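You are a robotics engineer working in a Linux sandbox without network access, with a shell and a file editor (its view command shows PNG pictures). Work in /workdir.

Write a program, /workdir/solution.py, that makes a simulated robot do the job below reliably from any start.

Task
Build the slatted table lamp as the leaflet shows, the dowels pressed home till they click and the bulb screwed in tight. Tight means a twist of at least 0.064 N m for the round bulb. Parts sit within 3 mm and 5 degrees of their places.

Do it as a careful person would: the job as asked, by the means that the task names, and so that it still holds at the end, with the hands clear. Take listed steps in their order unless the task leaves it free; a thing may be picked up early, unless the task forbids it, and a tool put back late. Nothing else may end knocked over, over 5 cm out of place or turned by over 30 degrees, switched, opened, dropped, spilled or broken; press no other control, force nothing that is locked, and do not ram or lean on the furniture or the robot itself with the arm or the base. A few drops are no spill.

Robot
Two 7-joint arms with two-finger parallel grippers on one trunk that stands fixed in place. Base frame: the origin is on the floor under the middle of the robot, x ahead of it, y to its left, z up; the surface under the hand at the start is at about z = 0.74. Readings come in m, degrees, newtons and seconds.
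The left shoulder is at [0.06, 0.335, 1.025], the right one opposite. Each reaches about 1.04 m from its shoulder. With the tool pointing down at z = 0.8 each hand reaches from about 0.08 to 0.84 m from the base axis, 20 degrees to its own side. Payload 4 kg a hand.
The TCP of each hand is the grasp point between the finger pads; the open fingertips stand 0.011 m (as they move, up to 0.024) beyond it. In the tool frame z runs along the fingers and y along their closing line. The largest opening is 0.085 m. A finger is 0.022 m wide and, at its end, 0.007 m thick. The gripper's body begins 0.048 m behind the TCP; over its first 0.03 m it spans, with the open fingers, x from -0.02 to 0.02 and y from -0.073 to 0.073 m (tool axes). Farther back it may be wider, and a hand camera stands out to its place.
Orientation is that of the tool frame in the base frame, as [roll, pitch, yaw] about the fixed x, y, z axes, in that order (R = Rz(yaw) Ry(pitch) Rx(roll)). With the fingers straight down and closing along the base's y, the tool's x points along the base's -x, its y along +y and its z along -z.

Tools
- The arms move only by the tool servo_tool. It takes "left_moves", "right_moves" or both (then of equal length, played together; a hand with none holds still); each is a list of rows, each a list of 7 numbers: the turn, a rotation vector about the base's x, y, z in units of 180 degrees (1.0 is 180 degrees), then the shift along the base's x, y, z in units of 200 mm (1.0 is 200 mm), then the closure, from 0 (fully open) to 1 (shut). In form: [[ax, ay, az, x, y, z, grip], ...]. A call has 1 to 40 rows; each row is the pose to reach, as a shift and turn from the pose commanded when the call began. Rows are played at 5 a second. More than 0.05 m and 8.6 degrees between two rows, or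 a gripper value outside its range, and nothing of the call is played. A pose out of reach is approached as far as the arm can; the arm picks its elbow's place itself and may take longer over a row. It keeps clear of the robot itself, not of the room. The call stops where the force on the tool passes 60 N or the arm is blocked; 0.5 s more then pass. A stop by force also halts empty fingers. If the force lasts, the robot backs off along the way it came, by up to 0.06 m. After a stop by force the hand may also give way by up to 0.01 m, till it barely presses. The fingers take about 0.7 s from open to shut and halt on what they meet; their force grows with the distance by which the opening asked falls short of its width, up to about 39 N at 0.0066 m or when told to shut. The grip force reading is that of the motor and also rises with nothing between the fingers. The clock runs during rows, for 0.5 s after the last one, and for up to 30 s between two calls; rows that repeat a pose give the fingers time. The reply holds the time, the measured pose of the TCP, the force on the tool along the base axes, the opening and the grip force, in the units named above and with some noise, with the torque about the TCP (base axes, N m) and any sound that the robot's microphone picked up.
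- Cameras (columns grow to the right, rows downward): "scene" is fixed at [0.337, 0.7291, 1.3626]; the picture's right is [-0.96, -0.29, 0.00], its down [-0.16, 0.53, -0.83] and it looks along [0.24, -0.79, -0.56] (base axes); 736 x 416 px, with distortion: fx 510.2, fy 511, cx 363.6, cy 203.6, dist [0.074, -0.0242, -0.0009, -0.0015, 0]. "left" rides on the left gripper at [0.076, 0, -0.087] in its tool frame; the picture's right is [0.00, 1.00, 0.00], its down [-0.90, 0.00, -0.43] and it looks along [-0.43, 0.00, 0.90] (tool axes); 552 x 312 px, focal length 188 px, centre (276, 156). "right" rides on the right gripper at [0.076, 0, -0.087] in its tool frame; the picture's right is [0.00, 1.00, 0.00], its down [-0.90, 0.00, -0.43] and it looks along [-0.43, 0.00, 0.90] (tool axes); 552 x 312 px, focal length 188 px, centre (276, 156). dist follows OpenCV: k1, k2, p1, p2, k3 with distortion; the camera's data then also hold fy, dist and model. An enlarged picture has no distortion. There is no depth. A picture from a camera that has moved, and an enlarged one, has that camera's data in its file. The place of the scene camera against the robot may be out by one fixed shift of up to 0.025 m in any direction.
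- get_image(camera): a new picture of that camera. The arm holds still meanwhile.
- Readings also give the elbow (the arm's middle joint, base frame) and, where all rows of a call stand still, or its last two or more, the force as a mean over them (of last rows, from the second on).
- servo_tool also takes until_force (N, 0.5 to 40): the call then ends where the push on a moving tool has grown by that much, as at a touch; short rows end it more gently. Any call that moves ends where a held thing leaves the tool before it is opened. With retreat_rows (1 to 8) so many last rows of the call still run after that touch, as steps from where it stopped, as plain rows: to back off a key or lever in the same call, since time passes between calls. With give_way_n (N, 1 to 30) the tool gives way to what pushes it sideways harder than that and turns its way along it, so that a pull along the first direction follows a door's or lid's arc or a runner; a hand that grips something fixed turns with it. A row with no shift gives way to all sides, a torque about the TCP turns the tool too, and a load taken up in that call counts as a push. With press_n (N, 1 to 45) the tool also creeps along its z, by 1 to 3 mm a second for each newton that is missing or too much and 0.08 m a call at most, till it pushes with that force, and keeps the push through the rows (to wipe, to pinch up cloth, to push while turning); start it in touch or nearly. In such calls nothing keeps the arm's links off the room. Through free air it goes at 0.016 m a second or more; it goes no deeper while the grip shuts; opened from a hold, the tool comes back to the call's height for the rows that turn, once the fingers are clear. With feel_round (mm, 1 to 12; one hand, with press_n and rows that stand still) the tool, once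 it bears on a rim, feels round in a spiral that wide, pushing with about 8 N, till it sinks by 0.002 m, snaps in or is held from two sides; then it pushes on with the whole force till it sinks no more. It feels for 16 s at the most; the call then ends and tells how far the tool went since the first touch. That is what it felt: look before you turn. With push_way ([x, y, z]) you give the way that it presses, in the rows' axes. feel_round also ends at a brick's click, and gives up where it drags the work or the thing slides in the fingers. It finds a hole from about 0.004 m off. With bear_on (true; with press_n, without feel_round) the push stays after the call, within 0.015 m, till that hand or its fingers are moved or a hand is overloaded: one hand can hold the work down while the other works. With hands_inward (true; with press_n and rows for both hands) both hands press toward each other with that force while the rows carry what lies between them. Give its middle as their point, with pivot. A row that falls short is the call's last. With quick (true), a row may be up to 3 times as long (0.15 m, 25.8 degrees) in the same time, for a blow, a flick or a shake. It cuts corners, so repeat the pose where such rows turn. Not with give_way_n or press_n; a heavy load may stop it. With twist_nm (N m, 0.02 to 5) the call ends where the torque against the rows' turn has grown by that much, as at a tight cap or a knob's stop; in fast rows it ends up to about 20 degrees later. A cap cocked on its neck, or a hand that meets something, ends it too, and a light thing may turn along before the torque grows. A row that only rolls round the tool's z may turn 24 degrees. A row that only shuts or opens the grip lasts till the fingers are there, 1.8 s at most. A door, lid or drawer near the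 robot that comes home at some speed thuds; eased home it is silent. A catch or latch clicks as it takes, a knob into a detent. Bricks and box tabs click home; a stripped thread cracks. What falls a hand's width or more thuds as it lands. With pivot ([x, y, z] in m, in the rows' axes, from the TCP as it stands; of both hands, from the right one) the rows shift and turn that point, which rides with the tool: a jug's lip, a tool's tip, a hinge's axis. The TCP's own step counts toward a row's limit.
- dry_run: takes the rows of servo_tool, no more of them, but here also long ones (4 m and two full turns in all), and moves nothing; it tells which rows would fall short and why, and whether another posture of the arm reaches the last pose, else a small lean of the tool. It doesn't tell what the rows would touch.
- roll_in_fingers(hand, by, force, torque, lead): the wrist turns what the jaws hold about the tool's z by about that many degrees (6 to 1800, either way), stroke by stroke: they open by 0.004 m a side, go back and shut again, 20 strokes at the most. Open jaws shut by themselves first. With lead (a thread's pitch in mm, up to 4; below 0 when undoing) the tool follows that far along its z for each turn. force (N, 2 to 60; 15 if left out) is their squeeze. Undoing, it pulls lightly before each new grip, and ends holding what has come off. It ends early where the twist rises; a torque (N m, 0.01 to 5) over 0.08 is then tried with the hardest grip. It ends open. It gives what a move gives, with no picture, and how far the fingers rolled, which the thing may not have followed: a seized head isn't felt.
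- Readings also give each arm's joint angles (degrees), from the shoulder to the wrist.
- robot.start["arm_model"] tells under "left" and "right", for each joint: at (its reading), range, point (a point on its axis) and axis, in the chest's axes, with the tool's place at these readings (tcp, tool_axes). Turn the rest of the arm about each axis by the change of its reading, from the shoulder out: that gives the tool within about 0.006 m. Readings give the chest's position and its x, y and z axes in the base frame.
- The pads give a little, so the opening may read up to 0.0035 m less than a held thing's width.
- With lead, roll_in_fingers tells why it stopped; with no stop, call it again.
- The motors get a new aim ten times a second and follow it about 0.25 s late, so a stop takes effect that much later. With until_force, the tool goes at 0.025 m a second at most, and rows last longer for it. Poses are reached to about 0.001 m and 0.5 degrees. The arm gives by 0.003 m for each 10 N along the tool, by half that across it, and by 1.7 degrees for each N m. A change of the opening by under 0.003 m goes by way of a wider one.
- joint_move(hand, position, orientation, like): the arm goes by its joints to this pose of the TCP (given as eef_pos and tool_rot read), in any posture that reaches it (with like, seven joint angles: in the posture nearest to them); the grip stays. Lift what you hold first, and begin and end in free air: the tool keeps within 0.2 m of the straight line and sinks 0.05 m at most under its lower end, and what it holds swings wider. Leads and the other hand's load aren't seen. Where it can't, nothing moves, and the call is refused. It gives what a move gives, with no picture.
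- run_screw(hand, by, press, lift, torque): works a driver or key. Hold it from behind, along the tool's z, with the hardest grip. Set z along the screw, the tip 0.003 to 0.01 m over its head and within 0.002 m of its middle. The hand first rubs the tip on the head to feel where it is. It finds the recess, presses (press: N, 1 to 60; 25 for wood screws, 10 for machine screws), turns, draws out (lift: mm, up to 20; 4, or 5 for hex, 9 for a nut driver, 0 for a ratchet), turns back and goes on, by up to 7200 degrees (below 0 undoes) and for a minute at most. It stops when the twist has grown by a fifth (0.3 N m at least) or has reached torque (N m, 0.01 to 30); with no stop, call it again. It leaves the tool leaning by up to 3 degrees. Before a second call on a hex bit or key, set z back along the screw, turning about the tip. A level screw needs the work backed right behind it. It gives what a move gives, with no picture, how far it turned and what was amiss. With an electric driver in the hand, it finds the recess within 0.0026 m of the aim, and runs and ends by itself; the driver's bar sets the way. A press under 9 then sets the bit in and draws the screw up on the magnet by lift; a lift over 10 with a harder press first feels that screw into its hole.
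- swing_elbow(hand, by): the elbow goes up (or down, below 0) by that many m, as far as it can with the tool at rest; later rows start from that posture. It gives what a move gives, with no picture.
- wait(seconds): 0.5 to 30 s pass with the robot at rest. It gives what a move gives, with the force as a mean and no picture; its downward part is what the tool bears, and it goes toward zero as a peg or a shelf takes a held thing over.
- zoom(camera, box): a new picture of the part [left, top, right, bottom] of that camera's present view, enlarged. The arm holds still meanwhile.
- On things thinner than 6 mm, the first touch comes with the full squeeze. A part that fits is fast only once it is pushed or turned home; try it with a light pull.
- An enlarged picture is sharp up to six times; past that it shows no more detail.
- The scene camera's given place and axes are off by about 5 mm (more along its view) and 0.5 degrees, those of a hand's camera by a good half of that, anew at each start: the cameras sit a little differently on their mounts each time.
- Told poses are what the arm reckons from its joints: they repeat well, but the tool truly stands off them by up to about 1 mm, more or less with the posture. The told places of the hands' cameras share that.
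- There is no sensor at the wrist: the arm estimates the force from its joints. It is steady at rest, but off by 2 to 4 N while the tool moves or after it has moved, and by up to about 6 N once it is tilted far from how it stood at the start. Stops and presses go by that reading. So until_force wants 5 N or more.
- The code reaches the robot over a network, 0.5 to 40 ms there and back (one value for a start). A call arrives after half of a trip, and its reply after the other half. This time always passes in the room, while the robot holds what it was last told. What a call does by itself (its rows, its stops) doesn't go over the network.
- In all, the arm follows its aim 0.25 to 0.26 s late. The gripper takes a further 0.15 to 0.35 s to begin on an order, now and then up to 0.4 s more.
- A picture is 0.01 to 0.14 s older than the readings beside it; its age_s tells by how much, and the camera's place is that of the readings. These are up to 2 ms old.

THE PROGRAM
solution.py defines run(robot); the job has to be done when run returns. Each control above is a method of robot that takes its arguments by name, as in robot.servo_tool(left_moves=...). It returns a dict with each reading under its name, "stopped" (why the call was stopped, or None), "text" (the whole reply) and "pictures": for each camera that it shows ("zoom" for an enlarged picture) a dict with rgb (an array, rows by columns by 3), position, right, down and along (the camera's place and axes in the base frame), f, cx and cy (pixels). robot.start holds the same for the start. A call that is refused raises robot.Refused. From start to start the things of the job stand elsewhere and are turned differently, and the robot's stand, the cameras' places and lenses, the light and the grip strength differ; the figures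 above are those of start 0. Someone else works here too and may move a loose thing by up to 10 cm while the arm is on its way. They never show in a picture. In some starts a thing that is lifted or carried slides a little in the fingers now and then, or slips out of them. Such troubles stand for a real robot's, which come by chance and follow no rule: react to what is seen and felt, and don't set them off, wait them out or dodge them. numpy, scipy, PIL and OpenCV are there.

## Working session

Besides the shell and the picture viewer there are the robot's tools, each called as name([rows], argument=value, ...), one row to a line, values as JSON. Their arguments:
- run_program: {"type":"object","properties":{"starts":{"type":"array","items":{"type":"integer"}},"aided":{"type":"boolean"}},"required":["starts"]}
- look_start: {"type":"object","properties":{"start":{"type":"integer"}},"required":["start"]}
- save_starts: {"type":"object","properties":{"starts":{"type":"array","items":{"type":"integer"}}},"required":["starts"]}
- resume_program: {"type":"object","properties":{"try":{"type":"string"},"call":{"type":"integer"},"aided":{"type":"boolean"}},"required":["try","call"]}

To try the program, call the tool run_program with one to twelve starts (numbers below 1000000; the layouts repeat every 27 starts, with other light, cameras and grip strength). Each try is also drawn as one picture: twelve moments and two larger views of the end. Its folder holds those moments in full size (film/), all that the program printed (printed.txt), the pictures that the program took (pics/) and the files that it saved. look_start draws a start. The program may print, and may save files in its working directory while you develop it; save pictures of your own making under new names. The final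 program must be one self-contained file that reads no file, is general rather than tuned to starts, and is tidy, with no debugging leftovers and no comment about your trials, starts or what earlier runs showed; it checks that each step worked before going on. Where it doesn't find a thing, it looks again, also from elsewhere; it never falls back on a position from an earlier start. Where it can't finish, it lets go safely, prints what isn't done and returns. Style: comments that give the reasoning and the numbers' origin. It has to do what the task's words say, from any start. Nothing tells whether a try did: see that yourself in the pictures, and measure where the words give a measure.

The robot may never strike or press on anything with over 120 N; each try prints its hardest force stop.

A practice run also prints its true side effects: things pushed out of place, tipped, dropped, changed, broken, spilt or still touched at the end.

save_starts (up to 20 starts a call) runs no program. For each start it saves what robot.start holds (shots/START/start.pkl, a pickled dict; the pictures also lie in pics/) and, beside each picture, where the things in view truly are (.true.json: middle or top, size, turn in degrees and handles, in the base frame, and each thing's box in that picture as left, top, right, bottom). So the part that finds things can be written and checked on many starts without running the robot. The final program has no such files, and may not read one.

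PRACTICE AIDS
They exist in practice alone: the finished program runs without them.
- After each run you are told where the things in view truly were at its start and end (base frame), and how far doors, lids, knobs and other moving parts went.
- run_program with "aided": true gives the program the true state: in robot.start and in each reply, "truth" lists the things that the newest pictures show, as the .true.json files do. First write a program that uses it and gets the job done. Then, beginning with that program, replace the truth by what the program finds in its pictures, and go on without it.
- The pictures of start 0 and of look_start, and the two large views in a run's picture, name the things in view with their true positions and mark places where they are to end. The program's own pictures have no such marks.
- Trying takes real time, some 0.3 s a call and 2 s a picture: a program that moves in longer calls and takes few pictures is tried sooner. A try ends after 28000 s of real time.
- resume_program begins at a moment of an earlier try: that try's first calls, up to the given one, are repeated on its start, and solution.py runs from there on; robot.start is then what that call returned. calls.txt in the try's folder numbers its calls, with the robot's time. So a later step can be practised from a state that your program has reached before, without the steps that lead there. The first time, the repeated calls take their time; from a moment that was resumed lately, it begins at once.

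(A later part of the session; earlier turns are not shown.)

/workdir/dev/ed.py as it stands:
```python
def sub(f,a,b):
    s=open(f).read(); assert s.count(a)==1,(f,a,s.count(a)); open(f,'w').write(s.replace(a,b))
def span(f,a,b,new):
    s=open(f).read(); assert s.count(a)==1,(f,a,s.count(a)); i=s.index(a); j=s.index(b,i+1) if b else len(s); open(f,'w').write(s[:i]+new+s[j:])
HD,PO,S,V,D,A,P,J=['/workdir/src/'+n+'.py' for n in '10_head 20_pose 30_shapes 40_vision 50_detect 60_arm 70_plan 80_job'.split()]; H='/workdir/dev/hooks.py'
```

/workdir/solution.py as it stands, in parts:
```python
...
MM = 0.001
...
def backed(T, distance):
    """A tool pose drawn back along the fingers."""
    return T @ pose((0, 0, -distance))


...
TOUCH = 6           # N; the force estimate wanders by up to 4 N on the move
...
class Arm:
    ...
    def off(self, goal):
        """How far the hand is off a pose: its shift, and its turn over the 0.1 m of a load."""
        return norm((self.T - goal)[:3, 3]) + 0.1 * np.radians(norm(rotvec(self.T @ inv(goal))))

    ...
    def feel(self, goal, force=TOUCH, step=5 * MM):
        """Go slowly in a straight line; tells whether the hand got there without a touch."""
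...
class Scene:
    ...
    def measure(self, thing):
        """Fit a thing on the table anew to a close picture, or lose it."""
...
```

View /tmp/m.png

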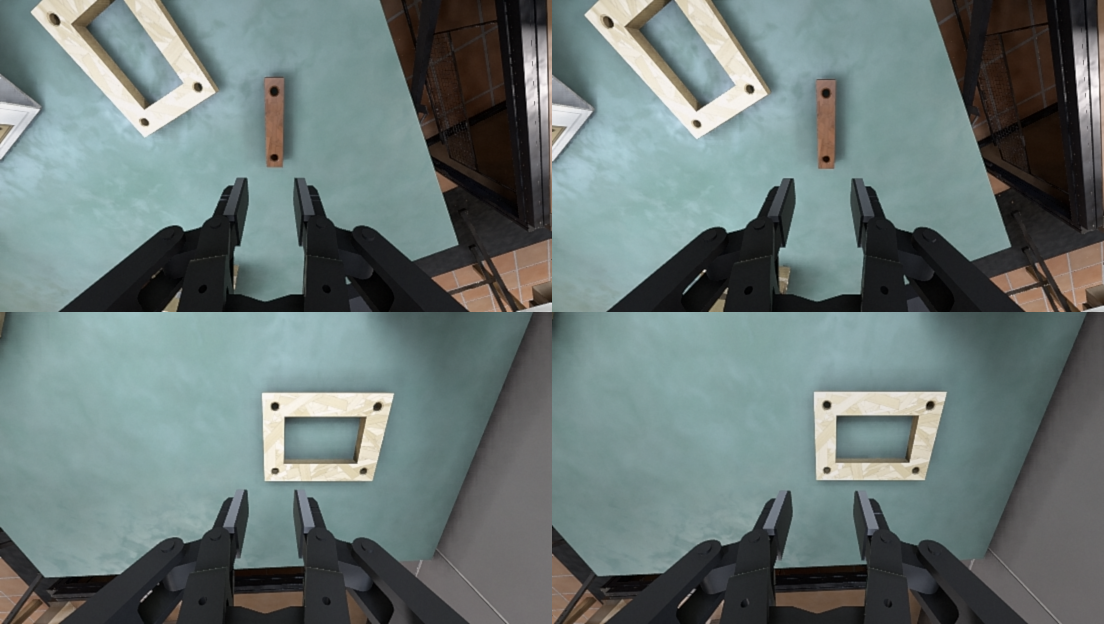

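```bash
cd /workdir && ls -la . dev src && wc -l src/*.py && grep -n "def pick" -A75 src/80_job.py | head -150
```

```text
.:
total 144
drwxr-xr-x   9 agent agent   4096 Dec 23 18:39 .
drwxr-xr-x  22 root  root    4096 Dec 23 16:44 ..
drwxr-xr-x   2 agent agent   4096 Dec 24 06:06 __pycache__
drwxr-xr-x   2 agent agent   4096 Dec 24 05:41 dev
drwxr-xr-x   2 agent agent   4096 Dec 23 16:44 pics
drwxr-xr-x 159 agent agent   4096 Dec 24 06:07 runs
drwxr-xr-x  28 agent agent   4096 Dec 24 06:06 shots
-rw-r--r--   1 agent agent 102266 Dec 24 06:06 solution.py
drwxr-xr-x   2 agent agent   4096 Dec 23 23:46 src
drwxr-xr-x   3 agent agent   4096 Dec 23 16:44 start0

dev:
total 156
drwxr-xr-x 2 agent agent  4096 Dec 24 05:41 .
drwxr-xr-x 9 agent agent  4096 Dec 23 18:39 ..
-rw-r--r-- 1 agent agent   706 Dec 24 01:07 att.py
-rwxr-xr-x 1 agent agent   157 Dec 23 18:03 build.sh
-rw-r--r-- 1 agent agent   435 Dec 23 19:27 ed.py
-rw-r--r-- 1 agent agent 92510 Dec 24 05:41 final_v1.py
-rw-r--r-- 1 agent agent  9695 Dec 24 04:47 hooks.py
-rwxr-xr-x 1 agent agent   277 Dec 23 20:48 lg.sh
-rw-r--r-- 1 agent agent  3137 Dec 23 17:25 lib0.py
-rw-r--r-- 1 agent agent   646 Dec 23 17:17 mont.py
-rw-r--r-- 1 agent agent  4315 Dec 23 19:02 off.py
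-rwxr-xr-x 1 agent agent   143 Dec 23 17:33 pr.sh
-rw-r--r-- 1 agent agent   918 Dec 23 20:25 stat.py
-rw-r--r-- 1 agent agent  1017 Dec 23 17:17 util.py

src:
total 120
drwxr-xr-x 2 agent agent  4096 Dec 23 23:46 .
drwxr-xr-x 9 agent agent  4096 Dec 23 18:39 ..
-rw-r--r-- 1 agent agent  1248 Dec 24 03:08 10_head.py
-rw-r--r-- 1 agent agent  1704 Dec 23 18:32 20_pose.py
-rw-r--r-- 1 agent agent  8331 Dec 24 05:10 30_shapes.py
-rw-r--r-- 1 agent agent 10418 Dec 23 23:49 40_vision.py
-rw-r--r-- 1 agent agent 17277 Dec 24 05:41 50_detect.py
-rw-r--r-- 1 agent agent 12430 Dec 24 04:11 60_arm.py
-rw-r--r-- 1 agent agent  5992 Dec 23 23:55 70_plan.py
-rw-r--r-- 1 agent agent 35171 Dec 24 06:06 80_job.py
   29 src/10_head.py
   67 src/20_pose.py
  187 src/30_shapes.py
  204 src/40_vision.py
  316 src/50_detect.py
  242 src/60_arm.py
  119 src/70_plan.py
  689 src/80_job.py
 1853 total
248:    def pick(self, plan):
249-        """Look at the part from above and again from close by, then take it and lift it."""
250-        arm, thing, grasp = self.use(plan.arm), plan.thing, plan.grasp
251-        arm.travel(backed(thing.T @ grasp.hand, 0.1))
252-        if self.refresh([arm.photo()]):
253-            raise Trouble('something has been moved')
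254-        arm.fingers(grasp.width + plan.spare)
255-        for distance in (0.05, 0.0):
256-            self.measure(thing)
257-            hand = backed(thing.T @ grasp.hand, distance)
258-            if not arm.feel(hand) and arm.off(hand) > 4 * MM:
259-                raise Trouble(f'the hand met something on its way to the {thing.name}')
260-            arm.settle(hand)
261-        arm.fingers(0)
262-        if abs(arm.opening - grasp.width) > 4 * MM:
263-            arm.fingers(grasp.width + plan.spare)
264-            raise Trouble(f'the fingers missed the {thing.name}')
265-        self.origin = thing.T
266-        arm.load, arm.grasp, arm.width = thing, grasp.held, arm.opening
267-        arm.glide(raised(arm.T, 0.03))
268-
269-    def release(self):
270-        self.arm.let_go()
271-        with suppress(Trouble):     # the part is in place even if the hand falls short of this
272-            self.arm.glide(backed(self.arm.T, 0.05))
273-
274-    def put_down(self, goal):
275-        """Set the load down on the table (or back in the rack) by feel."""
276-        arm, thing = self.arm, self.arm.load
277-        arm.travel(goal @ inv(arm.grasp))
278-        self.refresh([arm.photo()])
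279-        self.measure_load(arm.photo(thing.corners), askew=20)
280-        if not room_for(Thing(thing.shape, goal), self.others(), self.clutter[:0]):
281-            raise Trouble(f'the place for the {thing.name} is taken')
282-        if arm.feel(raised(goal, 0.03) @ inv(arm.grasp)):
283-            arm.settle(raised(goal, 0.03) @ inv(arm.grasp))
284-            arm.feel(raised(goal, -1.5 * MM) @ inv(arm.grasp), step=2.5 * MM)
285-        if (thing.T - goal)[2, 3] > 5 * MM:
286-            raise Trouble(f'the {thing.name} did not come down to the table')
287-        self.release()
288-        thing.T = goal
289-
290-    def free_spots(self, thing):
291-        """Six places within easy reach where a thing can be gripped again from any side."""
292-        spots = np.array(list(product(np.arange(0.38, 0.67, 0.02), np.arange(-0.5, 0.41, 0.02))))
293-        planned = [Thing(BASE, self.site)] if self.site is not None else []
294-        taken = np.vstack([self.clutter] + [other.skin for other in self.others(thing) + planned])
295-        room = cKDTree(taken[:, :2]).query(spots)[0] - thing.shape.radius
296-        cost = (norm(spots - thing.middle[:2], axis=1) + norm(spots - (0.45, 0), axis=1)
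297-                + 30 * np.maximum(0.05 - room, 0))
298-        chosen = []
299-        for i in cost.argsort():
300-            if (room[i] > 0.02 or not chosen) and all(norm(spots[i] - spot) > 0.05 for spot in chosen):
301-                chosen.append(spots[i])
302-        return chosen[:6]
303-
304-    def relocate(self, thing):
305-        """Bring a part to a free spot, and nearer to its posture in the lamp; tells if it could.
306-
307-        A hand can lean by 45 degrees to either side, so one move can tip a part up. A slat on
308-        its side is stood on its end, to be gripped by its other two faces next.
309-        """
310-        spots, shape = self.free_spots(thing), thing.shape
311-
312-        def everywhere(rest):
313-            return [flat(*spot, TABLE, yaw) @ rest for spot in spots for yaw in range(0, 360, 30)]
314-
315-        def righting(part):
316-            on_side = shape in (LONG, SHORT) and abs(part.T[2, 1]) > 0.9
317-            return everywhere(lying(shape, 'y', 90) if on_side else np.eye(4))
318-
319-        found = shape is not DOWEL and self.plan(thing, righting(thing), rolled=True)
320-        if not found and (perched(thing) or not upright(thing)):
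321-            # Then it is laid where, and in such a way that, the next move can tip it up.
322-            laid = (Thing(shape, T) for rest, _, _ in POSTURES[thing.name][1:] for T in everywhere(rest))
323-            goals = [part.T for part in laid
```

```bash
cd /workdir && cat src/60_arm.py
```

```text
# ---------------------------------------------------------------- one arm

WRIST = 0.3095      # from the wrist's centre to the TCP, by the arm model
REACH = 0.72        # from shoulder to wrist; the arm is straight at 0.735
SAFE = TABLE + 0.16     # 20 mm over the dowels' tips, the highest point of the work
TOUCH = 6           # N; the force estimate wanders by up to 4 N on the move
WIDE = 0.085        # the largest opening


class Trouble(Exception):
    """Something went otherwise than planned; a new look and a new try may mend it."""


class Arm:
    """An arm with its gripper and camera. load is the thing held, grasp its pose in the hand."""

    def __init__(self, robot, readings, name):
        self.robot, self.readings, self.name = robot, readings, name
        self.side = 1 if name == 'left' else -1
        self.shoulder = np.array([0.06, self.side * 0.335, 1.025])
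        self.closure, self.heard = 0.0, ''
        self.load = self.grasp = self.width = None
        self.mount = np.eye(4)          # how far the camera truly sits off its told pose
        self.failed = []                # where the hand was at each trouble of the present step
        self.first = Picture(readings['pictures'][name], self, [])
        self.lens = inv(self.T) @ self.first.told

    @property
    def T(self):
        T = pose(self.readings[self.name + '_eef_pos'])
        T[:3, :3] = Rotation.from_euler('xyz', self.readings[self.name + '_tool_rot'], True).as_matrix()
        return T

    @property
    def opening(self):
        return np.clip(self.readings[self.name + '_grip_width'], 0, WIDE)

    def call(self, tool, **arguments):
        """Use one of the robot's tools, and keep track of the load and of what was heard."""
        try:
            reply = getattr(self.robot, tool)(**arguments)
        except self.robot.Refused as refusal:
            raise Trouble(f'{tool} was refused ({refusal})') from refusal
        self.readings.update(reply)
        self.heard += ''.join(line for line in reply['text'].splitlines() if line.startswith('heard'))
        if self.load:
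            self.load.T = self.T @ self.grasp
            if self.slipped:
                raise Trouble(f'the {self.load.name} slipped out of the fingers')
        return reply

    @property
    def slipped(self):
        return self.opening < self.width - 5 * MM

    # Reach

    def wrist(self, T):
        return T[..., :3, 3] - WRIST * T[..., :3, 2] - self.shoulder

    def easy_yaw(self, T):
        """The tool's yaw at which the last joint is at zero; the elbow's swing adds 20 degrees."""
        return heading(self.wrist(T)) - 20 * self.side

    def reaches(self, T):
        """Whether the arm is long enough for some tool poses, and its wrist bends far enough.

        The wrist bends by 117 degrees, of which 9 are kept in hand. The forearm stands off the
        line from the shoulder by an angle that follows from its 0.314 m and the upper arm's 0.421 m.
        """
        wrist = self.wrist(T)
        reach = norm(wrist, axis=-1)
        forearm = np.arccos(np.clip((reach ** 2 + 0.314 ** 2 - 0.421 ** 2) / (2 * 0.314 * reach), -1, 1))
        bend = np.arccos(np.clip(np.sum(unit(wrist) * T[..., :3, 2], -1), -1, 1)) - forearm
        return (reach < REACH) & (np.degrees(bend) < 108)

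    def strain(self, T, rise, most_lean):
        """How awkward some tool poses are; infinite where the hand can't rise or back off from one."""
        wrist = self.wrist(T)
        reach, near = norm(wrist + rise * UP, axis=-1), norm(wrist[..., :2], axis=-1)
        twist = np.abs(wrap(tool_yaw(T) - self.easy_yaw(T)))
        lean = np.degrees(np.arccos(np.clip(-T[..., 2, 2], -1, 1)))
        across = 0.335 - self.side * T[..., 1, 3]
        # The last joint ends at 175 degrees; the trunk and the parked arm need room too. With
        # the wrist nearer than 0.26 m, the upper arm would have to swing through the vertical.
        possible = (self.reaches(T) & self.reaches(raised(T, rise)) & self.reaches(backed(T, 0.05))
                    & (near > 0.26) & (twist < 140) & (lean < most_lean) & (wrist[..., 0] > 0.15) & (across < 0.56))
        cramp = np.maximum(reach - 0.66, 0) + np.maximum(0.34 - near, 0)
        # Trouble twice within 80 mm and 20 degrees of one pose is no chance: others are then better.
        failures = sum((norm((T - other)[..., :2, 3], axis=-1) < 0.08)
                       & (norm((T - other)[..., :3, :3], axis=(-2, -1)) < 0.5) for other in self.failed)
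        cost = (lean / 20) ** 2 + (twist / 170) ** 2 + (cramp / 0.08) ** 2 + 3 * np.maximum(failures - 1, 0)
        return np.where(possible, cost + np.abs(across), np.inf)

    def lifted(self, T, height):
        """T, raised till hand and load clear a height, and leaned as far as the reach demands."""
        body = hand_at(np.eye(4), self.opening).corners
        if self.load:
            body = np.vstack([body, apply(self.grasp, self.load.shape.corners)])
        for _ in range(120):
            T = raised(T, max(0, height - apply(T, body)[:, 2].min()))
            if self.reaches(T):
                break
            T = pose(T[:3, 3], 0.5 * unit(np.cross(T[:3, 2], self.wrist(T)))) @ pose(-T[:3, 3]) @ T
        return T

    # Motion

    def play(self, poses, **options):
        """Send poses as rows, the last one thrice so that the arm settles. Tells why it stopped."""
        poses, start = [*poses, poses[-1], poses[-1]], self.T
        while poses:
            some, poses = poses[:40], poses[40:]
            rows = [[*rotvec(T @ inv(start)) / 180, *(T - start)[:3, 3] / 0.2, self.closure] for T in some]
            stopped = self.call('servo_tool', **{self.name + '_moves': np.array(rows).tolist()}, **options)['stopped']
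            if stopped and 'left the tool' in stopped and self.load:
                self.call('wait', seconds=1)
            if stopped:
                return stopped
            start = some[-1]
        return None

    def off(self, goal):
        """How far the hand is off a pose: its shift, and its turn over the 0.1 m of a load."""
        return norm((self.T - goal)[:3, 3]) + 0.1 * np.radians(norm(rotvec(self.T @ inv(goal))))

    def glide(self, goal, turn=None, height=None):
        """Go in free air, gently at both ends; turn is the change of yaw if not the shortest."""
        if self.off(goal) < 4 * MM and abs(turn or 0) < 180:
            return
        start = self.T
        way, lean = (goal - start)[:3, 3], tool_lean(goal) - tool_lean(start)
        turn = wrap(tool_yaw(goal) - tool_yaw(start)) if turn is None else turn
        # The middle rows are 1.5 times the mean, and must keep under 0.05 m and 8.6 degrees.
        effort = max(norm(way) / 0.042, (abs(turn) + norm(lean)) / 7.5)
        steps = np.linspace(0, 1, int(1.5 * effort) + 3)[1:]
        poses = [tool_pose(start[:3, 3] + s * way, tool_yaw(start) + s * turn, tool_lean(start) + s * lean)
                 for s in steps * steps * (3 - 2 * steps)]
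        if self.play(poses if height is None else [self.lifted(T, height) for T in poses]):
            raise Trouble(f'the {self.name} arm was stopped on its way')
        if self.off(goal) > 0.02:
            raise Trouble(f'the {self.name} arm fell short of a pose')

    def settle(self, goal):
        """Glide to a pose, take out the millimetre that the arm leaves, and check that it is there."""
        self.glide(goal)
        for _ in range(2):
            if 1.3 * MM < self.off(goal) < 9 * MM:
                self.play([goal])
        if self.off(goal) > 4 * MM:
            raise Trouble(f'the {self.name} arm fell short of a pose')

    def feel(self, goal, force=TOUCH, step=5 * MM):
        """Go slowly in a straight line; tells whether the hand got there without a touch."""
        start = self.T
        way, turn = (goal - start)[:3, 3], rotvec(goal @ inv(start))
        steps = np.linspace(0, 1, int(max(norm(way) / step, norm(turn) / 3)) + 2)[1:]
        if self.play([pose(start[:3, 3] + s * way, s * turn) @ pose(-start[:3, 3]) @ start
                      for s in steps], until_force=force):
            return False
        # Held up by less than that force, the arm still aims at the goal: take the push off.
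        short = (self.T - goal)[:3, 3]
        if norm(short) > 3 * MM:
            self.play([pose(short * min(1, 0.04 / norm(short))) @ self.T])
        return norm(short) <= 3 * MM

    def travel(self, goal, height=SAFE):
        """Rise to clear a height, and cross over to above goal, turning the way that the wrist can."""
        start, end = self.lifted(self.T, height), self.lifted(goal, height)
        self.glide(start)
        # A load swings wide as it turns, so it crosses well in front of the leaflet.
        front = 0.66 if self.load and norm((end - start)[:2, 3]) > 0.1 else np.inf
        near_start, near_end = (pose(X * min(0, front - T[0, 3])) @ T for T in (start, end))
        self.glide(near_start)
        now = self.joint_yaw + wrap(tool_yaw(self.T) - self.joint_yaw)
        then = self.easy_yaw(end) + wrap(tool_yaw(end) - self.easy_yaw(end))
        self.glide(near_end, then - now, height)
        self.glide(end)

    @property
    def joint_yaw(self):
        """The tool's yaw as the last joint tells it, which unlike the pose counts whole turns."""
        return self.easy_yaw(self.T) - self.side * self.readings[self.name + '_joint angles'][6]

    @property
    def wound_up(self):
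        """Whether the joints have drifted from the posture in which they serve the whole table:
        the second one above zero, the first one well within its range, and the elbow up."""
        first, second = self.readings[self.name + '_joint angles'][:2]
        return second < 0 or abs(first) > 110 or abs(wrap(tool_yaw(self.T) - self.joint_yaw)) > 60

    def park(self):
        """Go out of the other arm's way, and unwind the joints there if need be."""
        self.travel(tool_pose((0.4, self.side * 0.52, 1.03), 0))
        if self.wound_up:
            with suppress(Trouble):     # if that is refused, the arm still serves most places
                self.call('joint_move', hand=self.name, position=self.T[:3, 3].tolist(), orientation=[180, 0, 0],
                          like=[-50 * self.side, 15, 25 * self.side, 100, 0, 65, -25 * self.side])

    def fingers(self, opening):
        """Set the opening; 0 is the full grip."""
        self.closure = 1 - min(opening, WIDE) / WIDE
        if self.play([self.T]):         # a slip may be reported only now, which ends the call
            self.play([self.T])

    def let_go(self):
        """Open by 3.5 mm a side: enough to come free, and little enough for the room at hand."""
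        self.load = None
        self.fingers(self.width + 7 * MM)

    # Camera

    def photo(self, points=None):
        """A wide picture, or one enlarged (six times at most) to show the points and 12 mm more."""
        if points is None:
            data = self.call('get_image', camera=self.name)['pictures'][self.name]
        else:
            size = self.first.size
            points = np.vstack([points + 12 * MM * side for side in (X, -X, Y, -Y)])
            pixels = self.first.project(points, self.T @ self.lens @ self.mount).clip(0, size)
            low, high = pixels.min(0), pixels.max(0)
            half = size * max(*(high - low) / size, 1 / 6) / 2
            middle = np.clip((low + high) / 2, half, size - half)
            data = self.call('zoom', camera=self.name, box=np.r_[middle - half, middle + half].tolist())
            data = data['pictures']['zoom']
        held = [Thing(self.load.shape, self.load.T)] if self.load else []
        return Picture(data, self, [hand_at(self.T, self.opening), *held])

    def look_at(self, spot, height, yaw):
        """Hold the camera at a height over the table, with a spot in the clear part of its view.

        Far spots are seen from the front, which spares the reach and shows the dowels apart.
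        """
        T = tool_pose((*spot[:2], TABLE + height), yaw, -Y * np.interp(spot[0], (0.55, 0.78), (0, 20)))
        for _ in range(3):
            # Between the picture's top and the fingertips, the middle lies 7 degrees inward.
            sight = T[:3, :3] @ (-0.12, 0, 1)
            T[:3, 3] = (*spot[:2], TABLE) + sight * height / sight[2] - T[:3, :3] @ self.lens[:3, 3]
            T = self.lifted(T, SAFE)
        self.travel(T)
```

```bash
cd /workdir && cat src/80_job.py | sed -n 1,247p
```

```text
# ---------------------------------------------------------------- the job

# The leaflet's steps: the part, its place on the base, and the height over the table (mm) at
# which its underside first meets the lamp: the base's top, the socket, the bulb, the dowels.
Step = namedtuple('Step', 'shape place entry')
STEPS = [Step(DOWEL, flat(x * MM, y * MM, 10 * MM), 26) for x, y in HOLES]
STEPS += [Step(BULB, flat(0, 0, 35 * MM), 56), Step(TUBE, flat(0, 0, 26 * MM), 107)]
for level in (26, 70):
    STEPS += [Step(LONG, flat(0, y * MM, level * MM), 140) for y in (-46, 46)]
    STEPS += [Step(SHORT, flat(x * MM, 0, (level + 22) * MM, 90), 140) for x in (-66, 66)]
STEPS += [Step(FRAME, flat(0, 0, 114 * MM), 140)]

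# From 0.37 m up, a picture shows a strip of the table 0.34 m deep and about 0.6 m wide well.
STATIONS = [(0.45, 0.33), (0.78, 0.33), (0.78, 0.02), (0.45, 0.02),
            (0.45, -0.17), (0.78, -0.17), (0.78, -0.48), (0.45, -0.48)]
# The fingers come down this much wider than a part; the second is for tight places.
SPARES = (14 * MM, 8 * MM)
# Where a part doesn't enter, it is tried again beside the measured place. The unit is what the
# chamfers take up: 1.5 mm for a dowel in its hole, and 3 mm for a slat over two dowels.
NUDGES = [(0, 0), (0, 0), (1, 0), (-1, 0), (0, 1), (0, -1)]
# Where a thing really is, over 0.65 of its lines lie on edges, and elsewhere under 0.5.
SURE = 0.58
# Where to press on each part, in mm from its middle; on a slat, between the shade and a dowel.
PUSHES = {'dowel': (0,), 'bulb': (0,), 'tube shade': (26,), 'long slat': (36, 42), 'short slat': (22, 12),
          'frame': (68,)}
THREAD = 9 * MM     # the bulb sinks by this as it is screwed in: 2.5 turns of a 3.6 mm thread
TRIES = 20


class Unfinished(Exception):
    """The job can't be taken further."""


class Scene:
    """What is where on the table, kept up to date with the hand cameras."""

    def __init__(self, robot):
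        readings = dict(robot.start)
        self.arms = [Arm(robot, readings, name) for name in ('left', 'right')]
        self.arm = self.arms[0]                         # the one at work; the other is parked
        self.things, self.clutter = [], np.zeros((0, 3))
        self.missing = [BASE, RACK] + [step.shape for step in STEPS]
        self.last_seen = {}                             # what is newly lost, as it was last seen
        self.facing = X                                 # the way that the base's x points, roughly

    def use(self, arm):
        if arm is not self.arm:
            self.arm.park()
            self.arm = arm
        return arm

    def others(self, *these):
        return [t for t in self.things if t not in these and all(t is not arm.load for arm in self.arms)]

    def known(self, name):
        return [thing for thing in self.things if thing.name == name]

    def lose(self, thing):
        self.things.remove(thing)
        self.missing.append(thing.shape)
        self.last_seen[thing.shape] = thing
        if thing.name == 'base':
            self.facing = thing.T[:3, 0]

    def adopt(self, pictures, clutter):
        for thing in discover(self.missing, pictures, self.others(), clutter):
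            # The base looks the same turned half round, which a push won't have done to it.
            if thing.name == 'base' and thing.T[:3, 0] @ self.facing < 0:
                thing.T = thing.T @ turned('z', 180)
            self.things.append(thing)
            self.missing.remove(thing.shape)

    def view(self, spot, height=0.37, yaw=0.0, arm=None):
        self.use(arm or self.arms[int(spot[1] < -0.08)]).look_at(spot, height, yaw)
        return self.arm.photo()

    def tour(self, stations, again=False):
        """Pictures from the stations; from other places and sides if they are taken again."""
        if again:
            return [self.view((x - 0.03, y + 0.06), 0.33, 45 * np.sign(-y - 0.02)) for x, y in stations]
        return [self.view(station) for station in stations]

    def survey(self):
        """Look over the whole table, and calibrate each camera on the way."""
        pictures = []
        for arm in self.arms:
            arm.park()
        for arm, stations in zip(self.arms, (STATIONS[:4], STATIONS[4:])):
            self.use(arm).fingers(WIDE)
            pictures += self.tour(stations)
            self.calibrate(arm, pictures)
        self.adopt(pictures, self.clutter)
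        if self.missing:
            pictures = self.tour(STATIONS[::-1], again=True)
            self.adopt(pictures, self.clutter)
        self.clutter = map_clutter(pictures, self.things)
        return True

    def calibrate(self, arm, pictures):
        """Views of the base from opposite sides show the camera's shift, from two heights its tilt."""
        further = (self.view(spot, height, 0, arm) for height in (0.4, 0.32)
                   for spot in product((0.45, 0.7), (-0.12, 0.12)))
        # The camera may sit so far out along its view that the base seems of another size.
        for picture, depth in ((p, d) for p in chain(pictures[::-1], further) for d in (0, 7, -7)):
            arm.mount = pose(depth * MM * UP)
            for base in discover([BASE], [picture], [], self.clutter):
                easy, views = arm.easy_yaw(tool_pose(base.middle, 0)), []
                for twist, height in ((0, 0.42), (105, 0.28), (0, 0.28), (-105, 0.28)):
                    arm.look_at(base.middle, height, easy + twist)
                    views.append(arm.photo(base.corners))
                if calibrate(arm, views, base) > 0.75:
                    return
        raise Unfinished('the base was not found')

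    def refresh(self, pictures):
        """Check the last of some wide pictures against what is known; tells if anything moved."""
        moved = [t for t in self.others() if t.shape is not RACK and emptiness(t, pictures[-1]) > 0.25]
        for thing in moved:
            self.lose(thing)
        if self.missing:
            self.adopt(pictures, self.clutter)
        return bool(moved)

    def seek_strays(self):
        """Look for each newly lost thing where it was last seen: from above, then from aslant.

        A part that seems to lie within 8 mm of another may well lean on it.
        """
        while self.last_seen:
            (shape, lost), before, pictures = self.last_seen.popitem(), self.others(), []
            spot = lost.middle
            arm = self.arms[int(spot[1] < -0.08)]
            # A picture is wide but not deep, so the camera moves along its width.
            for dx, dy in ((0, 0), (0, 0.15), (0, -0.15), (-0.14, 0), (0.14, 0)) * (shape in self.missing):
                aim = np.clip(spot[0] + dx, 0.42, 0.85), spot[1] + dy
                pictures.append(self.view(aim, 0.38, -90 * arm.side * (dx != 0), arm))
                self.refresh(pictures)
                found = [thing for thing in self.known(shape.name) if thing not in before][:1]
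                if found and (found[0].name == 'base' or gap(found[0], self.others(*found)) > 8 * MM):
                    break
            else:
                if pictures and shape.name != 'base':
                    self.seek_perched(lost, pictures, found)

    def seek_perched(self, lost, pictures, doubtful):
        """Look for a part on top of others, which it may have shifted as it fell."""
        for thing in self.others(*doubtful):
            if thing.name != 'base' and norm((thing.middle - lost.middle)[:2]) < 0.25:
                found = fit(thing, pictures, self.others(thing), sliding(thing))
                if found.share > 0.7 and found.count > 100:
                    thing.T = found.T
        thing = find_perched(lost, pictures, self.others(*doubtful), self.clutter)
        if thing and not doubtful:
            self.things.append(thing)
            self.missing.remove(thing.shape)
        elif thing and perched(thing):
            doubtful[0].T = thing.T

    def find(self, name):
        """The known things of a name; if there is none, the whole table is searched."""
        if not self.known(name):
            self.seek_strays()
        for again in (False, True):
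            if not self.known(name):
                pictures = self.tour(STATIONS, again)
                self.adopt(pictures, self.clutter)
        if not self.known(name):
            self.adopt(pictures, self.clutter[:0])      # it may have been taken for clutter
        if not self.known(name):
            raise Unfinished(f'no {name} was found')
        return self.known(name)

    @property
    def lamp(self):
        return self.find('base')[0]

    def measure(self, thing):
        """Fit a thing on the table anew to a close picture, or lose it."""
        picture = self.arm.photo(thing.corners)
        guesses = [thing]
        if thing.shape in (LONG, SHORT) and abs(thing.T[2, 0]) < 0.5:
            rest = POSTURES[thing.name][int(upright(thing))][0]
            guesses.append(Thing(thing.shape, flat(*thing.middle[:2], TABLE, heading(thing.T[:3, 0])) @ rest))
        fits = [fit(guess, [picture], self.others(thing), sliding(guess)) for guess in guesses]
        before = thing.corners
        thing.T, share, count = first_best(fits, 0.05)
        if (share < SURE or count < 20 or emptiness(thing, picture) > 0.14
                or part_of_longer(thing, [picture], self.others(thing), share + 0.05)):
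            self.lose(thing)
            raise Trouble(f'the {thing.name} is not where it was')
        if norm(thing.corners - before, axis=1).max() > 6 * MM:
            raise Trouble(f'the {thing.name} lies otherwise than planned for')

    def measure_load(self, picture, askew=0.5):
        """Fit the held part to a picture; tells whether it is seen there.

        Mostly it sits as it was gripped. Else its weight or a push has made it slide up or down
        between the pads and swing about them; the base also turns about its round socket.
        askew says how many mm it may be out of square with the pads.
        """
        arm, held = self.arm, picture.in_front[1]
        pads = tool_pose(apply(arm.T, UP * (fingertip(arm.width) - PAD)), tool_yaw(arm.T))
        found = first_best([fit(held, [picture], self.others(), freedoms(
            pads, held.shape.radius, x=1, y=1, z=slide, X=roll, Y=slide, Z=10 if held.shape is BASE else 0.3))
            for slide, roll in ((0.3, 0.5), (8, 0.5), (30, 0.5), (4, 0.5 if held.shape is BASE else askew))], 0.1)
        # Over the pale base, glare takes up to half of a white part's outline.
        seen = found.share > (0.45 if held.shape in (BULB, TUBE) else SURE)
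        if seen:
            held.T = arm.load.T = found.T
            arm.grasp = inv(arm.T) @ found.T
        return seen

    def measure_lamp(self, picture, *new):
        """Fit the lamp to a picture; tells whether it is still there, and loses it if not.

        Many of its edges have the same wood on both sides, so fewer of them show. Shifted along
        its length it would still match many, but the table would then show through it.
        """
        lamp = self.lamp
        found = first_best([fit(lamp, [picture], [*self.others(), *new], sliding(lamp, reach))
                            for reach in (3, 12)], 0.02)
        in_view = found.count >= 40     # a hand that leans far looks past the lamp
        if in_view:
            lamp.T = found.T
        if (in_view and found.share < 0.5) or (found.share < 0.9 and emptiness(lamp, picture) > 0.04):
            self.lose(lamp)
        return lamp in self.things


class Job(Scene):
    """The handling of the parts, step by step."""

    def __init__(self, robot):
        super().__init__(robot)
        self.done = 0               # how many of the STEPS
        self.fast = False           # whether the present step's part is known to be home
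        self.site = None            # where the base is to stand, while it is being moved there
        self.origin = None          # where the load was picked up

    def plan(self, thing, goals, **limits):
        """A plan with room to spare, else a tight one, else one that doubts the clutter."""
        for spare, clutter in ((SPARES[0], self.clutter), (SPARES[1], self.clutter), (SPARES[1], self.clutter[:0])):
            found = plan(self.arms, thing, goals, self.others(thing), clutter, spare, **limits)
            if found:
                return found
        return None
```

```bash
cd /workdir && cat src/80_job.py | sed -n 320,689p
```

```text
        if not found and (perched(thing) or not upright(thing)):
            # Then it is laid where, and in such a way that, the next move can tip it up.
            laid = (Thing(shape, T) for rest, _, _ in POSTURES[thing.name][1:] for T in everywhere(rest))
            goals = [part.T for part in laid
                     if plan(self.arms, part, righting(part), self.others(thing), self.clutter, SPARES[0])]
            found = goals and self.plan(thing, goals, rolled=True)
        if found:
            self.pick(found)
            self.put_down(found.goal)
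        return bool(found)

    def shove(self, thing):
        """Push a part with the shut hand to where it has the most room; tells if it could."""
        others = self.others(thing)

        def room(body, way):
            """The gaps round a thing as it goes this way."""
            moved = [Thing(body.shape, pose(s * way) @ body.T) for s in np.linspace(0, 1, 6)]
            return [min(gap(t, others), t.distance(self.clutter), 0.03) for t in moved]

        length = heading(thing.T[:3, 2 if thing.shape in ROUND else 0])
        ways = [far * turned('z', length + turn)[:3, 0] for far in (0.04, 0.08, 0.12) for turn in range(0, 360, 30)]
        ways = sorted((way for way in ways if min(room(thing, way)) > -3 * MM), key=lambda way: -room(thing, way)[-1])
        for way, aside, twist, lean, arm in product(
                ways, (0, 9, -9), (90, -90, 0, 180), (0 * Y, -20 * Y, 20 * Y, -20 * X, 20 * X), self.arms):
            # The fingers, up to 13 mm from their middle, start 6 mm from the part's rear end.
            along, corners = unit(way), thing.corners
            rear = corners[corners @ along < (corners @ along).min() + 3 * MM].mean(0)
            tip = rear - along * 19 * MM + np.cross(UP, along) * aside * MM
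            hand = backed(tool_pose(tip, heading(way) + twist, lean), fingertip(0))
            hand = raised(hand, TABLE + 2.5 * MM - hand_at(hand, 0).corners[:, 2].min())
            push = pose(way + 6 * MM * along)
            if (arm.strain(np.array([hand, push @ hand]), 0.03, 58).max() < np.inf
                    and gap(hand_at(hand, 0), [thing]) > 2 * MM
                    and min(room(hand_at(hand, 0), push[:3, 3])) > 2 * MM):
                before = thing.T
                self.use(arm).travel(backed(hand, 0.06))
                arm.fingers(0)
                self.measure(thing)
                hand = thing.T @ inv(before) @ hand
                if not (arm.feel(hand) and arm.feel(push @ hand, force=2 * TOUCH)):
                    raise Trouble(f'the {thing.name} could not be pushed')
                thing.T = pose(way) @ thing.T
                self.lose(thing)
                arm.glide(backed(pose(-6 * MM * along) @ arm.T, 0.05))
                return True
        return False

    def free(self, thing):
        """Get a part out of an awkward place: lift it, else lift a neighbour away, else push it."""
        neighbours = sorted((other for other in self.others(thing) if other.name not in ('base', 'rack')
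                             and gap(thing, [other]) < 0.025), key=lambda other: gap(thing, [other]))
        if not (any(map(self.relocate, [thing, *neighbours])) or (not perched(thing) and self.shove(thing))):
            raise Unfinished(f'there is no way to grip the {thing.name}')

    def tidy(self):
        """Find what was lost. If a part lies on others, lay it on the table and tell so.

        A dowel is centred by the pads however it lies, so it is taken straight from there.
        """
        self.seek_strays()
        strays = [thing for thing in self.others() if perched(thing) and thing.shape is not DOWEL]
        if strays:
            self.free(strays[0])
        return bool(strays)

    def recover(self):
        """After trouble: put back what is held, or note that it fell, and lift the hand clear."""
        for arm in self.arms:
            thing = arm.load
            if thing and not arm.slipped:
                with suppress(Trouble):
                    self.use(arm)
                    self.put_down(self.origin)
            if arm.load and not arm.slipped:
                with suppress(Trouble):
                    arm.feel(raised(arm.T, TABLE - thing.corners[:, 2].min()))
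            if arm.load:
                arm.let_go()
                self.lose(thing)
        with suppress(Trouble):
            self.arm.glide(backed(self.arm.T, 0.02))
            self.arm.glide(self.arm.lifted(self.arm.T, SAFE))
            if self.arm.wound_up:
                self.arm.park()

    def persist(self, action):
        """Repeat an action till it tells that it is done."""
        for arm in self.arms:
            arm.failed = []
        for _ in range(TRIES):
            try:
                if action():
                    return
            except Trouble as trouble:
                print(f'Trying again: {trouble}.')
                self.arm.failed.append(self.arm.T)
                self.recover()
        raise Unfinished('a step kept failing')

    # Step 1: the base

    def crowd(self, site):
        """The things that would lie too near a lamp on this site to be gripped beside it.

        The hand is 69 mm wide to each side at the lamp's height, and the lamp's side stands
        11 mm within its base; the bulb and the shade are gripped early, and higher up.
        """
        def distance(points):
            return norm(np.maximum(np.abs(apply(inv(site), points)[:, :2]) - (0.088, 0.068), 0), axis=1).min()

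        return [t for t in self.others(self.lamp) if distance(t.skin) < (0.025 if t.shape in ROUND else 0.045)]

    def choose_site(self):
        """The place for the base that takes the fewest moves, among those that both arms reach.

        With the fingers straight down over the dowels a hand reaches 0.70 m from its shoulder,
        and 0.225 m past the robot's middle. The lamp's farthest grip lies 0.08 m from its centre.
        """
        def cost(site):
            reach = max(norm(site[:2, 3] - arm.shoulder[:2]) for arm in self.arms)
            crowd = self.crowd(site) if reach < 0.615 and abs(site[1, 3]) < 0.135 else None
            if crowd is None or any(thing.shape in (RACK, DOWEL) for thing in crowd):
                return np.inf
            way = norm((site - now)[:2, 3]) + abs(wrap(heading(site[:3, 0]) - heading(now[:3, 0]), 180)) / 900
            return len(crowd) + 1.2 * (site is not now) + way + reach

        now = self.lamp.T
        return min([now] + [flat(x, y, TABLE, yaw) for x, y, yaw in product(
            np.arange(0.4, 0.59, 0.02), np.arange(-0.1, 0.11, 0.02), range(0, 180, 15))], key=cost)

    def place_base(self):
        """One move towards a base that stands free on its site; tells whether it does."""
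        if self.tidy():
            return False
        base = self.lamp
        if self.site is None:
            self.site = self.choose_site()
        crowd = self.crowd(self.site)
        if crowd:
            self.free(crowd[0])
        elif norm((base.T - self.site)[:2, 3]) > 0.01 or abs(base.T[:3, 0] @ self.site[:3, 1]) > 0.1:
            found = self.plan(base, [self.site, self.site @ turned('z', 180)], lean=25)
            if not found:
                raise Unfinished('there is no way to grip the base')
            self.pick(found)
            self.put_down(found.goal)
        else:
            self.site = None
        return self.site is None

    # The other steps

    def bring(self, step):
        """Take a part to its place if one can go there straight, else move one to where it can."""
        self.fast = False
        if self.tidy():
            return None
        lamp = self.lamp
        seat = raised(step.place, THREAD if step.shape is BULB else 0)
        goals = [lamp.T @ seat @ turned('z', yaw) for yaw in range(0, 360, 15 if step.shape in ROUND else 180)]
        # Slats slide down the dowels by themselves; from under 60 mm they do so without a knock.
        limits = dict(rise=step.entry * MM - seat[2, 3] + 0.02, drop=0.0 if step.shape in ROUND else 0.06)
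        parts = sorted(self.find(step.shape.name),
                       key=lambda part: (not perched(part), norm(part.middle - lamp.middle)))
        # Leaning far, the hand comes close to the lamp; that is kept for a dowel that lies.
        for part, lean in product(parts, (22, 58) if step.shape is DOWEL else (22,)):
            found = self.plan(part, goals, lean=lean, **limits)
            if found:
                seat = inv(lamp.T) @ found.goal
                self.pick(found)
                return self.insert(step, seat, limits['drop'])
        return self.free(parts[0])

    def sight(self):
        """Measure the load and the lamp in one picture, so that the camera's errors cancel."""
        lamp = self.lamp
        picture = self.arm.photo(np.vstack([lamp.corners, self.arm.load.corners]))
        if not self.measure_load(picture):
            raise Trouble(f'the {self.arm.load.name} is not seen in the hand as it was gripped')
        return self.measure_lamp(picture)

    def insert(self, step, seat, most_drop):
        """Lower the load onto its seat, a pose in the lamp's frame, and let go of it there."""
        arm, part = self.arm, self.arm.load
        entry = step.entry * MM - step.place[2, 3] - (THREAD if step.shape is BULB else 0)

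        def hand(rise, nudge=(0, 0)):
            return pose((*np.multiply(nudge, MM), rise)) @ self.lamp.T @ seat @ inv(arm.grasp)

        for nudge in np.multiply(NUDGES, 1.5 if step.shape in ROUND else 3):
            # Over its hole, a dowel's tip is taken for the hole's rim; so it is seen 15 mm aside.
            above = hand(entry + 0.02)
            aside = above[:2, 1] * np.sign(above[:2, 1] @ (self.lamp.T - above)[:2, 3]) * 15 * (step.shape is DOWEL)
            if self.use(arm).off(above) > 0.035:
                arm.travel(hand(entry + 0.02, aside))
                if not self.sight():
                    continue
            if not (arm.feel(hand(entry + 8 * MM, aside)) and self.sight()):
                arm.glide(raised(arm.T, 0.02))
                continue
            drop = least_drop(hand(0), arm.width, self.others(), most_drop + 5 * MM)
            if drop is None:
                raise Trouble(f'the {part.name} has slid too far in the fingers')
            arm.settle(hand(entry + 5 * MM, nudge))
            # 5 mm down, a part is past the chamfers, so it is in its hole or over its dowels.
            arm.heard = ''
            arm.feel(hand(max(entry - 9 * MM, drop), nudge), force=2 * TOUCH, step=2 * MM)
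            if (arm.T - hand(entry))[2, 3] < -5 * MM:
                down = raised(arm.T, (hand(drop) - arm.T)[2, 3])
                if step.shape is not DOWEL:
                    arm.feel(raised(down, -1 * MM), force=2 * TOUCH, step=3 * MM)
                    break
                if self.press(down) or (arm.T - down)[2, 3] < 5 * MM:
                    break
            arm.glide(raised(arm.T, (hand(entry + 8 * MM) - arm.T)[2, 3]))
        else:
            raise Trouble(f'the {part.name} does not enter')
        self.release()
        self.lose(part)
        # The bulb's height is always felt, and so is the frame's: that checks the whole stack.
        self.fast = self.fast or step.shape in (TUBE, LONG, SHORT)

    def press(self, seated):
        """Press a dowel till it clicks, at 10 to 12 N; the arm gives 3 mm for each 10 N."""
        self.arm.feel(raised(seated, -8 * MM), force=20, step=2 * MM)
        self.fast = 'snap' in self.arm.heard or 'click' in self.arm.heard
        return self.fast

    def inspect(self, step):
        """How far a step's part is seen above its place, or None if it isn't on the lamp.

        A slat is seen along its length, where the shade doesn't hide it, from either end.
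        """
        lamp, arm = self.lamp, self.arm
        part = Thing(step.shape, lamp.T @ step.place)
        yaw, easy = tool_yaw(arm.T), arm.easy_yaw(tool_pose(part.middle, 0))
        yaw += wrap(heading(part.T[:3, 0]) - yaw, 180) * (step.shape not in ROUND)
        for twist in np.clip(wrap(yaw - easy + np.array([0, 180])), -135, 135):
            part.T = lamp.T @ step.place
            arm.travel(tool_pose((*part.middle[:2], SAFE + 0.04), easy + twist))
            picture = arm.photo(np.vstack([lamp.corners, part.corners]))
            whole = Thing(lamp.shape.plus(step.shape, step.place), lamp.T)
            found = fit(whole, [picture], self.others(lamp), sliding(whole, 6))
            if found.share > SURE:
                lamp.T = found.T
            # The parts have about 1 mm of play. A dowel's height is told by its click instead;
            # the others may have stuck, askew by up to 5 degrees, anywhere on their way down.
            rises = range(14, step.entry + 12 - round(step.place[2, 3] / MM), 18) if step.shape is not DOWEL else ()
            fits = []
            for rise in (0, *rises):
                part.T = raised(lamp.T @ step.place, rise * MM)
                found = fit(part, [picture], self.others(), freedoms(
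                    part.T, part.shape.radius, x=1.5, y=1.5, z=10 if rise else 0.1, X=1.5, Z=1.5,
                    Y=7 if rise and step.shape not in ROUND else 1.5))
                if not rise or (found.T - lamp.T @ step.place)[2, 3] > 4 * MM:
                    fits.append(found)
            # From above, 10 mm of height hardly show on a slat: in doubt it counts as stuck.
            found = first_best([fits[0], max(fits[1:] or fits, key=lambda other: other.share)],
                               0.15 if step.shape in ROUND else -0.05)
            if found.share > SURE and found.count > 15:
                # Unless it is in by 3 mm, it merely lies on top.
                entered = found.T[2, 3] < TABLE + (step.entry - 3) * MM
                return (found.T - lamp.T @ step.place)[2, 3] if entered else None
        if not self.measure_lamp(picture):
            raise Trouble('the lamp has been moved')
        # Glare may hide a part. If it was felt to go in, the fingers are to check instead.
        felt, self.fast = self.fast, False
        return 0.0 if felt else None

    def screw_in(self, step):
        """Turn the bulb till the twist reaches 0.1 N m, well over the 0.064 N m asked for.

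        The white globe hardly shows on the pale base, so it is the fingers that look for it.
        Gives the height that it should then have over its place, or None if it isn't there.
        """
        arm = self.arm
        bulb = Thing(BULB, raised(self.lamp.T @ step.place, THREAD))
        grip = apply(bulb.T, 0.057 * UP)        # 5 mm over the middle of the 40 mm globe
        hand = tool_pose(grip, arm.easy_yaw(tool_pose(grip, 0)))
        arm.travel(backed(hand, 0.06))
        arm.fingers(0.04 + SPARES[0])
        if not self.measure_lamp(arm.photo(self.lamp.corners), bulb):
            raise Trouble('the lamp has been moved')
        hand[:2, 3] = self.lamp.T[:2, 3]
        if not arm.feel(hand):
            raise Trouble('the hand met something on its way to the bulb')
        arm.settle(hand)
        arm.fingers(0)
        there = arm.opening > 0.03
        # A call may end just before the twist is tried; the second one then finishes.
        tight = there and any('rose to the torque' in arm.call(
            'roll_in_fingers', hand=arm.name, by=by, force=15, torque=0.1, lead=3.6)['text'] for by in (1200, 360))
        arm.fingers(0.04 + SPARES[0])
        arm.glide(backed(arm.T, 0.05))
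        if there and not tight:
            raise Trouble('the bulb is not tight yet')
        return 0.0 if there else None

    def push_home(self, step, proud):
        """Press on a part with the shut fingertips, at both its ends as it may be stuck askew.

        Tells whether it is then felt within 2.5 mm of its proper height.
        """
        part, heights = Thing(step.shape, self.lamp.T @ step.place), []
        top = part.corners[:, 2].max()
        outward = np.cross(UP, self.lamp.T[:3, :3] @ unit(step.place[:3, 3] * (1, 1, 0)))
        for side in (1,) if step.shape in (DOWEL, BULB) else (1, -1):
            hands = [backed(tool_pose((*apply(part.T, side * x * MM * X)[:2], top),
                                      heading(part.T[:3, 0]) + turn, lean * outward), fingertip(0))
                     for lean, x, turn in product((0, 12, 24), PUSHES[part.name], range(0, 360, 90))]
            # Leaning fingers touch with an edge first; they are rounded and give, by 1.5 mm in all.
            hands = [raised(T, top - 1.5 * MM - hand_at(T, 0).corners[:, 2].min()) for T in hands]
            options = [(arm, T) for arm in (self.arm, *self.arms) for T in hands if arm.strain(T, 0.1, 30) < np.inf]
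            if not options:
                raise Trouble(f'the {part.name} is out of reach')
            arm, hand = max(options, key=lambda option: min(gap(hand_at(option[1], 0), self.others()), 1 * MM))
            self.use(arm).travel(raised(hand, proud + 0.02))
            arm.fingers(0)
            arm.feel(raised(hand, proud + 6 * MM))
            if step.shape is DOWEL:
                self.press(hand)
            else:
                arm.feel(raised(hand, -5 * MM), force=2 * TOUCH, step=2 * MM)
            heights.append((arm.T - hand)[2, 3])
            arm.glide(raised(arm.T, 0.02))
        self.fast = np.abs(heights).max() < 2.5 * MM
        if max(heights) < -2.5 * MM:    # nothing is there: from above, a slat looks like the one below
            self.bring(step)
            return False
        return self.fast

    def advance(self):
        """One move towards the next step's part in its place; tells whether it is there."""
        step = STEPS[self.done]
        place = Thing(step.shape, self.lamp.T @ step.place).middle
        if any(norm((lost.middle - place)[:2]) > 0.012 for lost in list(self.last_seen.values())):
            self.seek_strays()
        examine = self.screw_in if step.shape is BULB else self.inspect
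        proud = examine(step) if step.shape in self.missing else None
        if proud is None:
            self.bring(step)
        elif (self.fast and proud < 4 * MM) or self.push_home(step, proud):
            self.missing.remove(step.shape)
            self.last_seen.pop(step.shape, None)
            self.lamp.shape = self.lamp.shape.plus(step.shape, step.place)
            self.done, self.fast = self.done + 1, False
            return True
        return False

    def build(self):
        self.persist(self.survey)
        self.persist(self.place_base)
        while self.done < len(STEPS):
            self.persist(self.advance)


def run(robot):
    job = Job(robot)
    try:
        job.build()
        print('The lamp is built.')
    except Exception as reason:     # whatever the reason, the hands must end empty and clear
        left = ', '.join(step.shape.name for step in STEPS[job.done:])
        print(f'Stopped: {reason}. Not fitted: {left}.')
        with suppress(Unfinished, Trouble):
            job.recover()
    for arm in job.arms:
        with suppress(Trouble):
            arm.park()
```

```bash
cd /workdir && python3 - <<'EOF'
exec(open('dev/ed.py').read())
sub(J, """        for distance in (0.05, 0.0):
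            self.measure(thing)
            hand = backed(thing.T @ grasp.hand, distance)
            if not arm.feel(hand) and arm.off(hand) > 4 * MM:
""", """        # The first leg is in free air, where the wandering force estimate must not stop the hand.
        for distance, force in ((0.05, 2 * TOUCH), (0.0, TOUCH)):
            self.measure(thing)
            hand = backed(thing.T @ grasp.hand, distance)
            if not arm.feel(hand, force) and arm.off(hand) > 4 * MM:
""")
EOF
cat dev/build.sh; bash dev/build.sh; grep -c "DEV HOOKS" solution.py; wc -l solution.py; python3 -c "import ast,sys; ast.parse(open('solution.py').read()); import solution; print('ok')"; diff dev/final_v1.py solution.py; grep -n "open(\|truth\|pickle\|imwrite\|\.save" solution.py; cp solution.py dev/final_v2.py
```

```text
#!/bin/bash
cd /workdir; cat src/*.py > solution.py; [ "$1" = dev ] && cat dev/hooks.py >> solution.py; python3 -m py_compile solution.py; wc -l solution.py
1854 solution.py
0
1854 solution.py
ok
1419c1419,1420
<         for distance in (0.05, 0.0):
---
>         # The first leg is in free air, where the wandering force estimate must not stop the hand.
>         for distance, force in ((0.05, 2 * TOUCH), (0.0, TOUCH)):
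1422c1423
<             if not arm.feel(hand) and arm.off(hand) > 4 * MM:
---
>             if not arm.feel(hand, force) and arm.off(hand) > 4 * MM:
1601c1602
<         and the lamp's farthest grip lies 0.08 m from its middle.
---
>         and 0.225 m past the robot's middle. The lamp's farthest grip lies 0.08 m from its centre.
1605c1606
<             crowd = self.crowd(site) if reach < 0.615 else None
---
>             crowd = self.crowd(site) if reach < 0.615 and abs(site[1, 3]) < 0.135 else None
```

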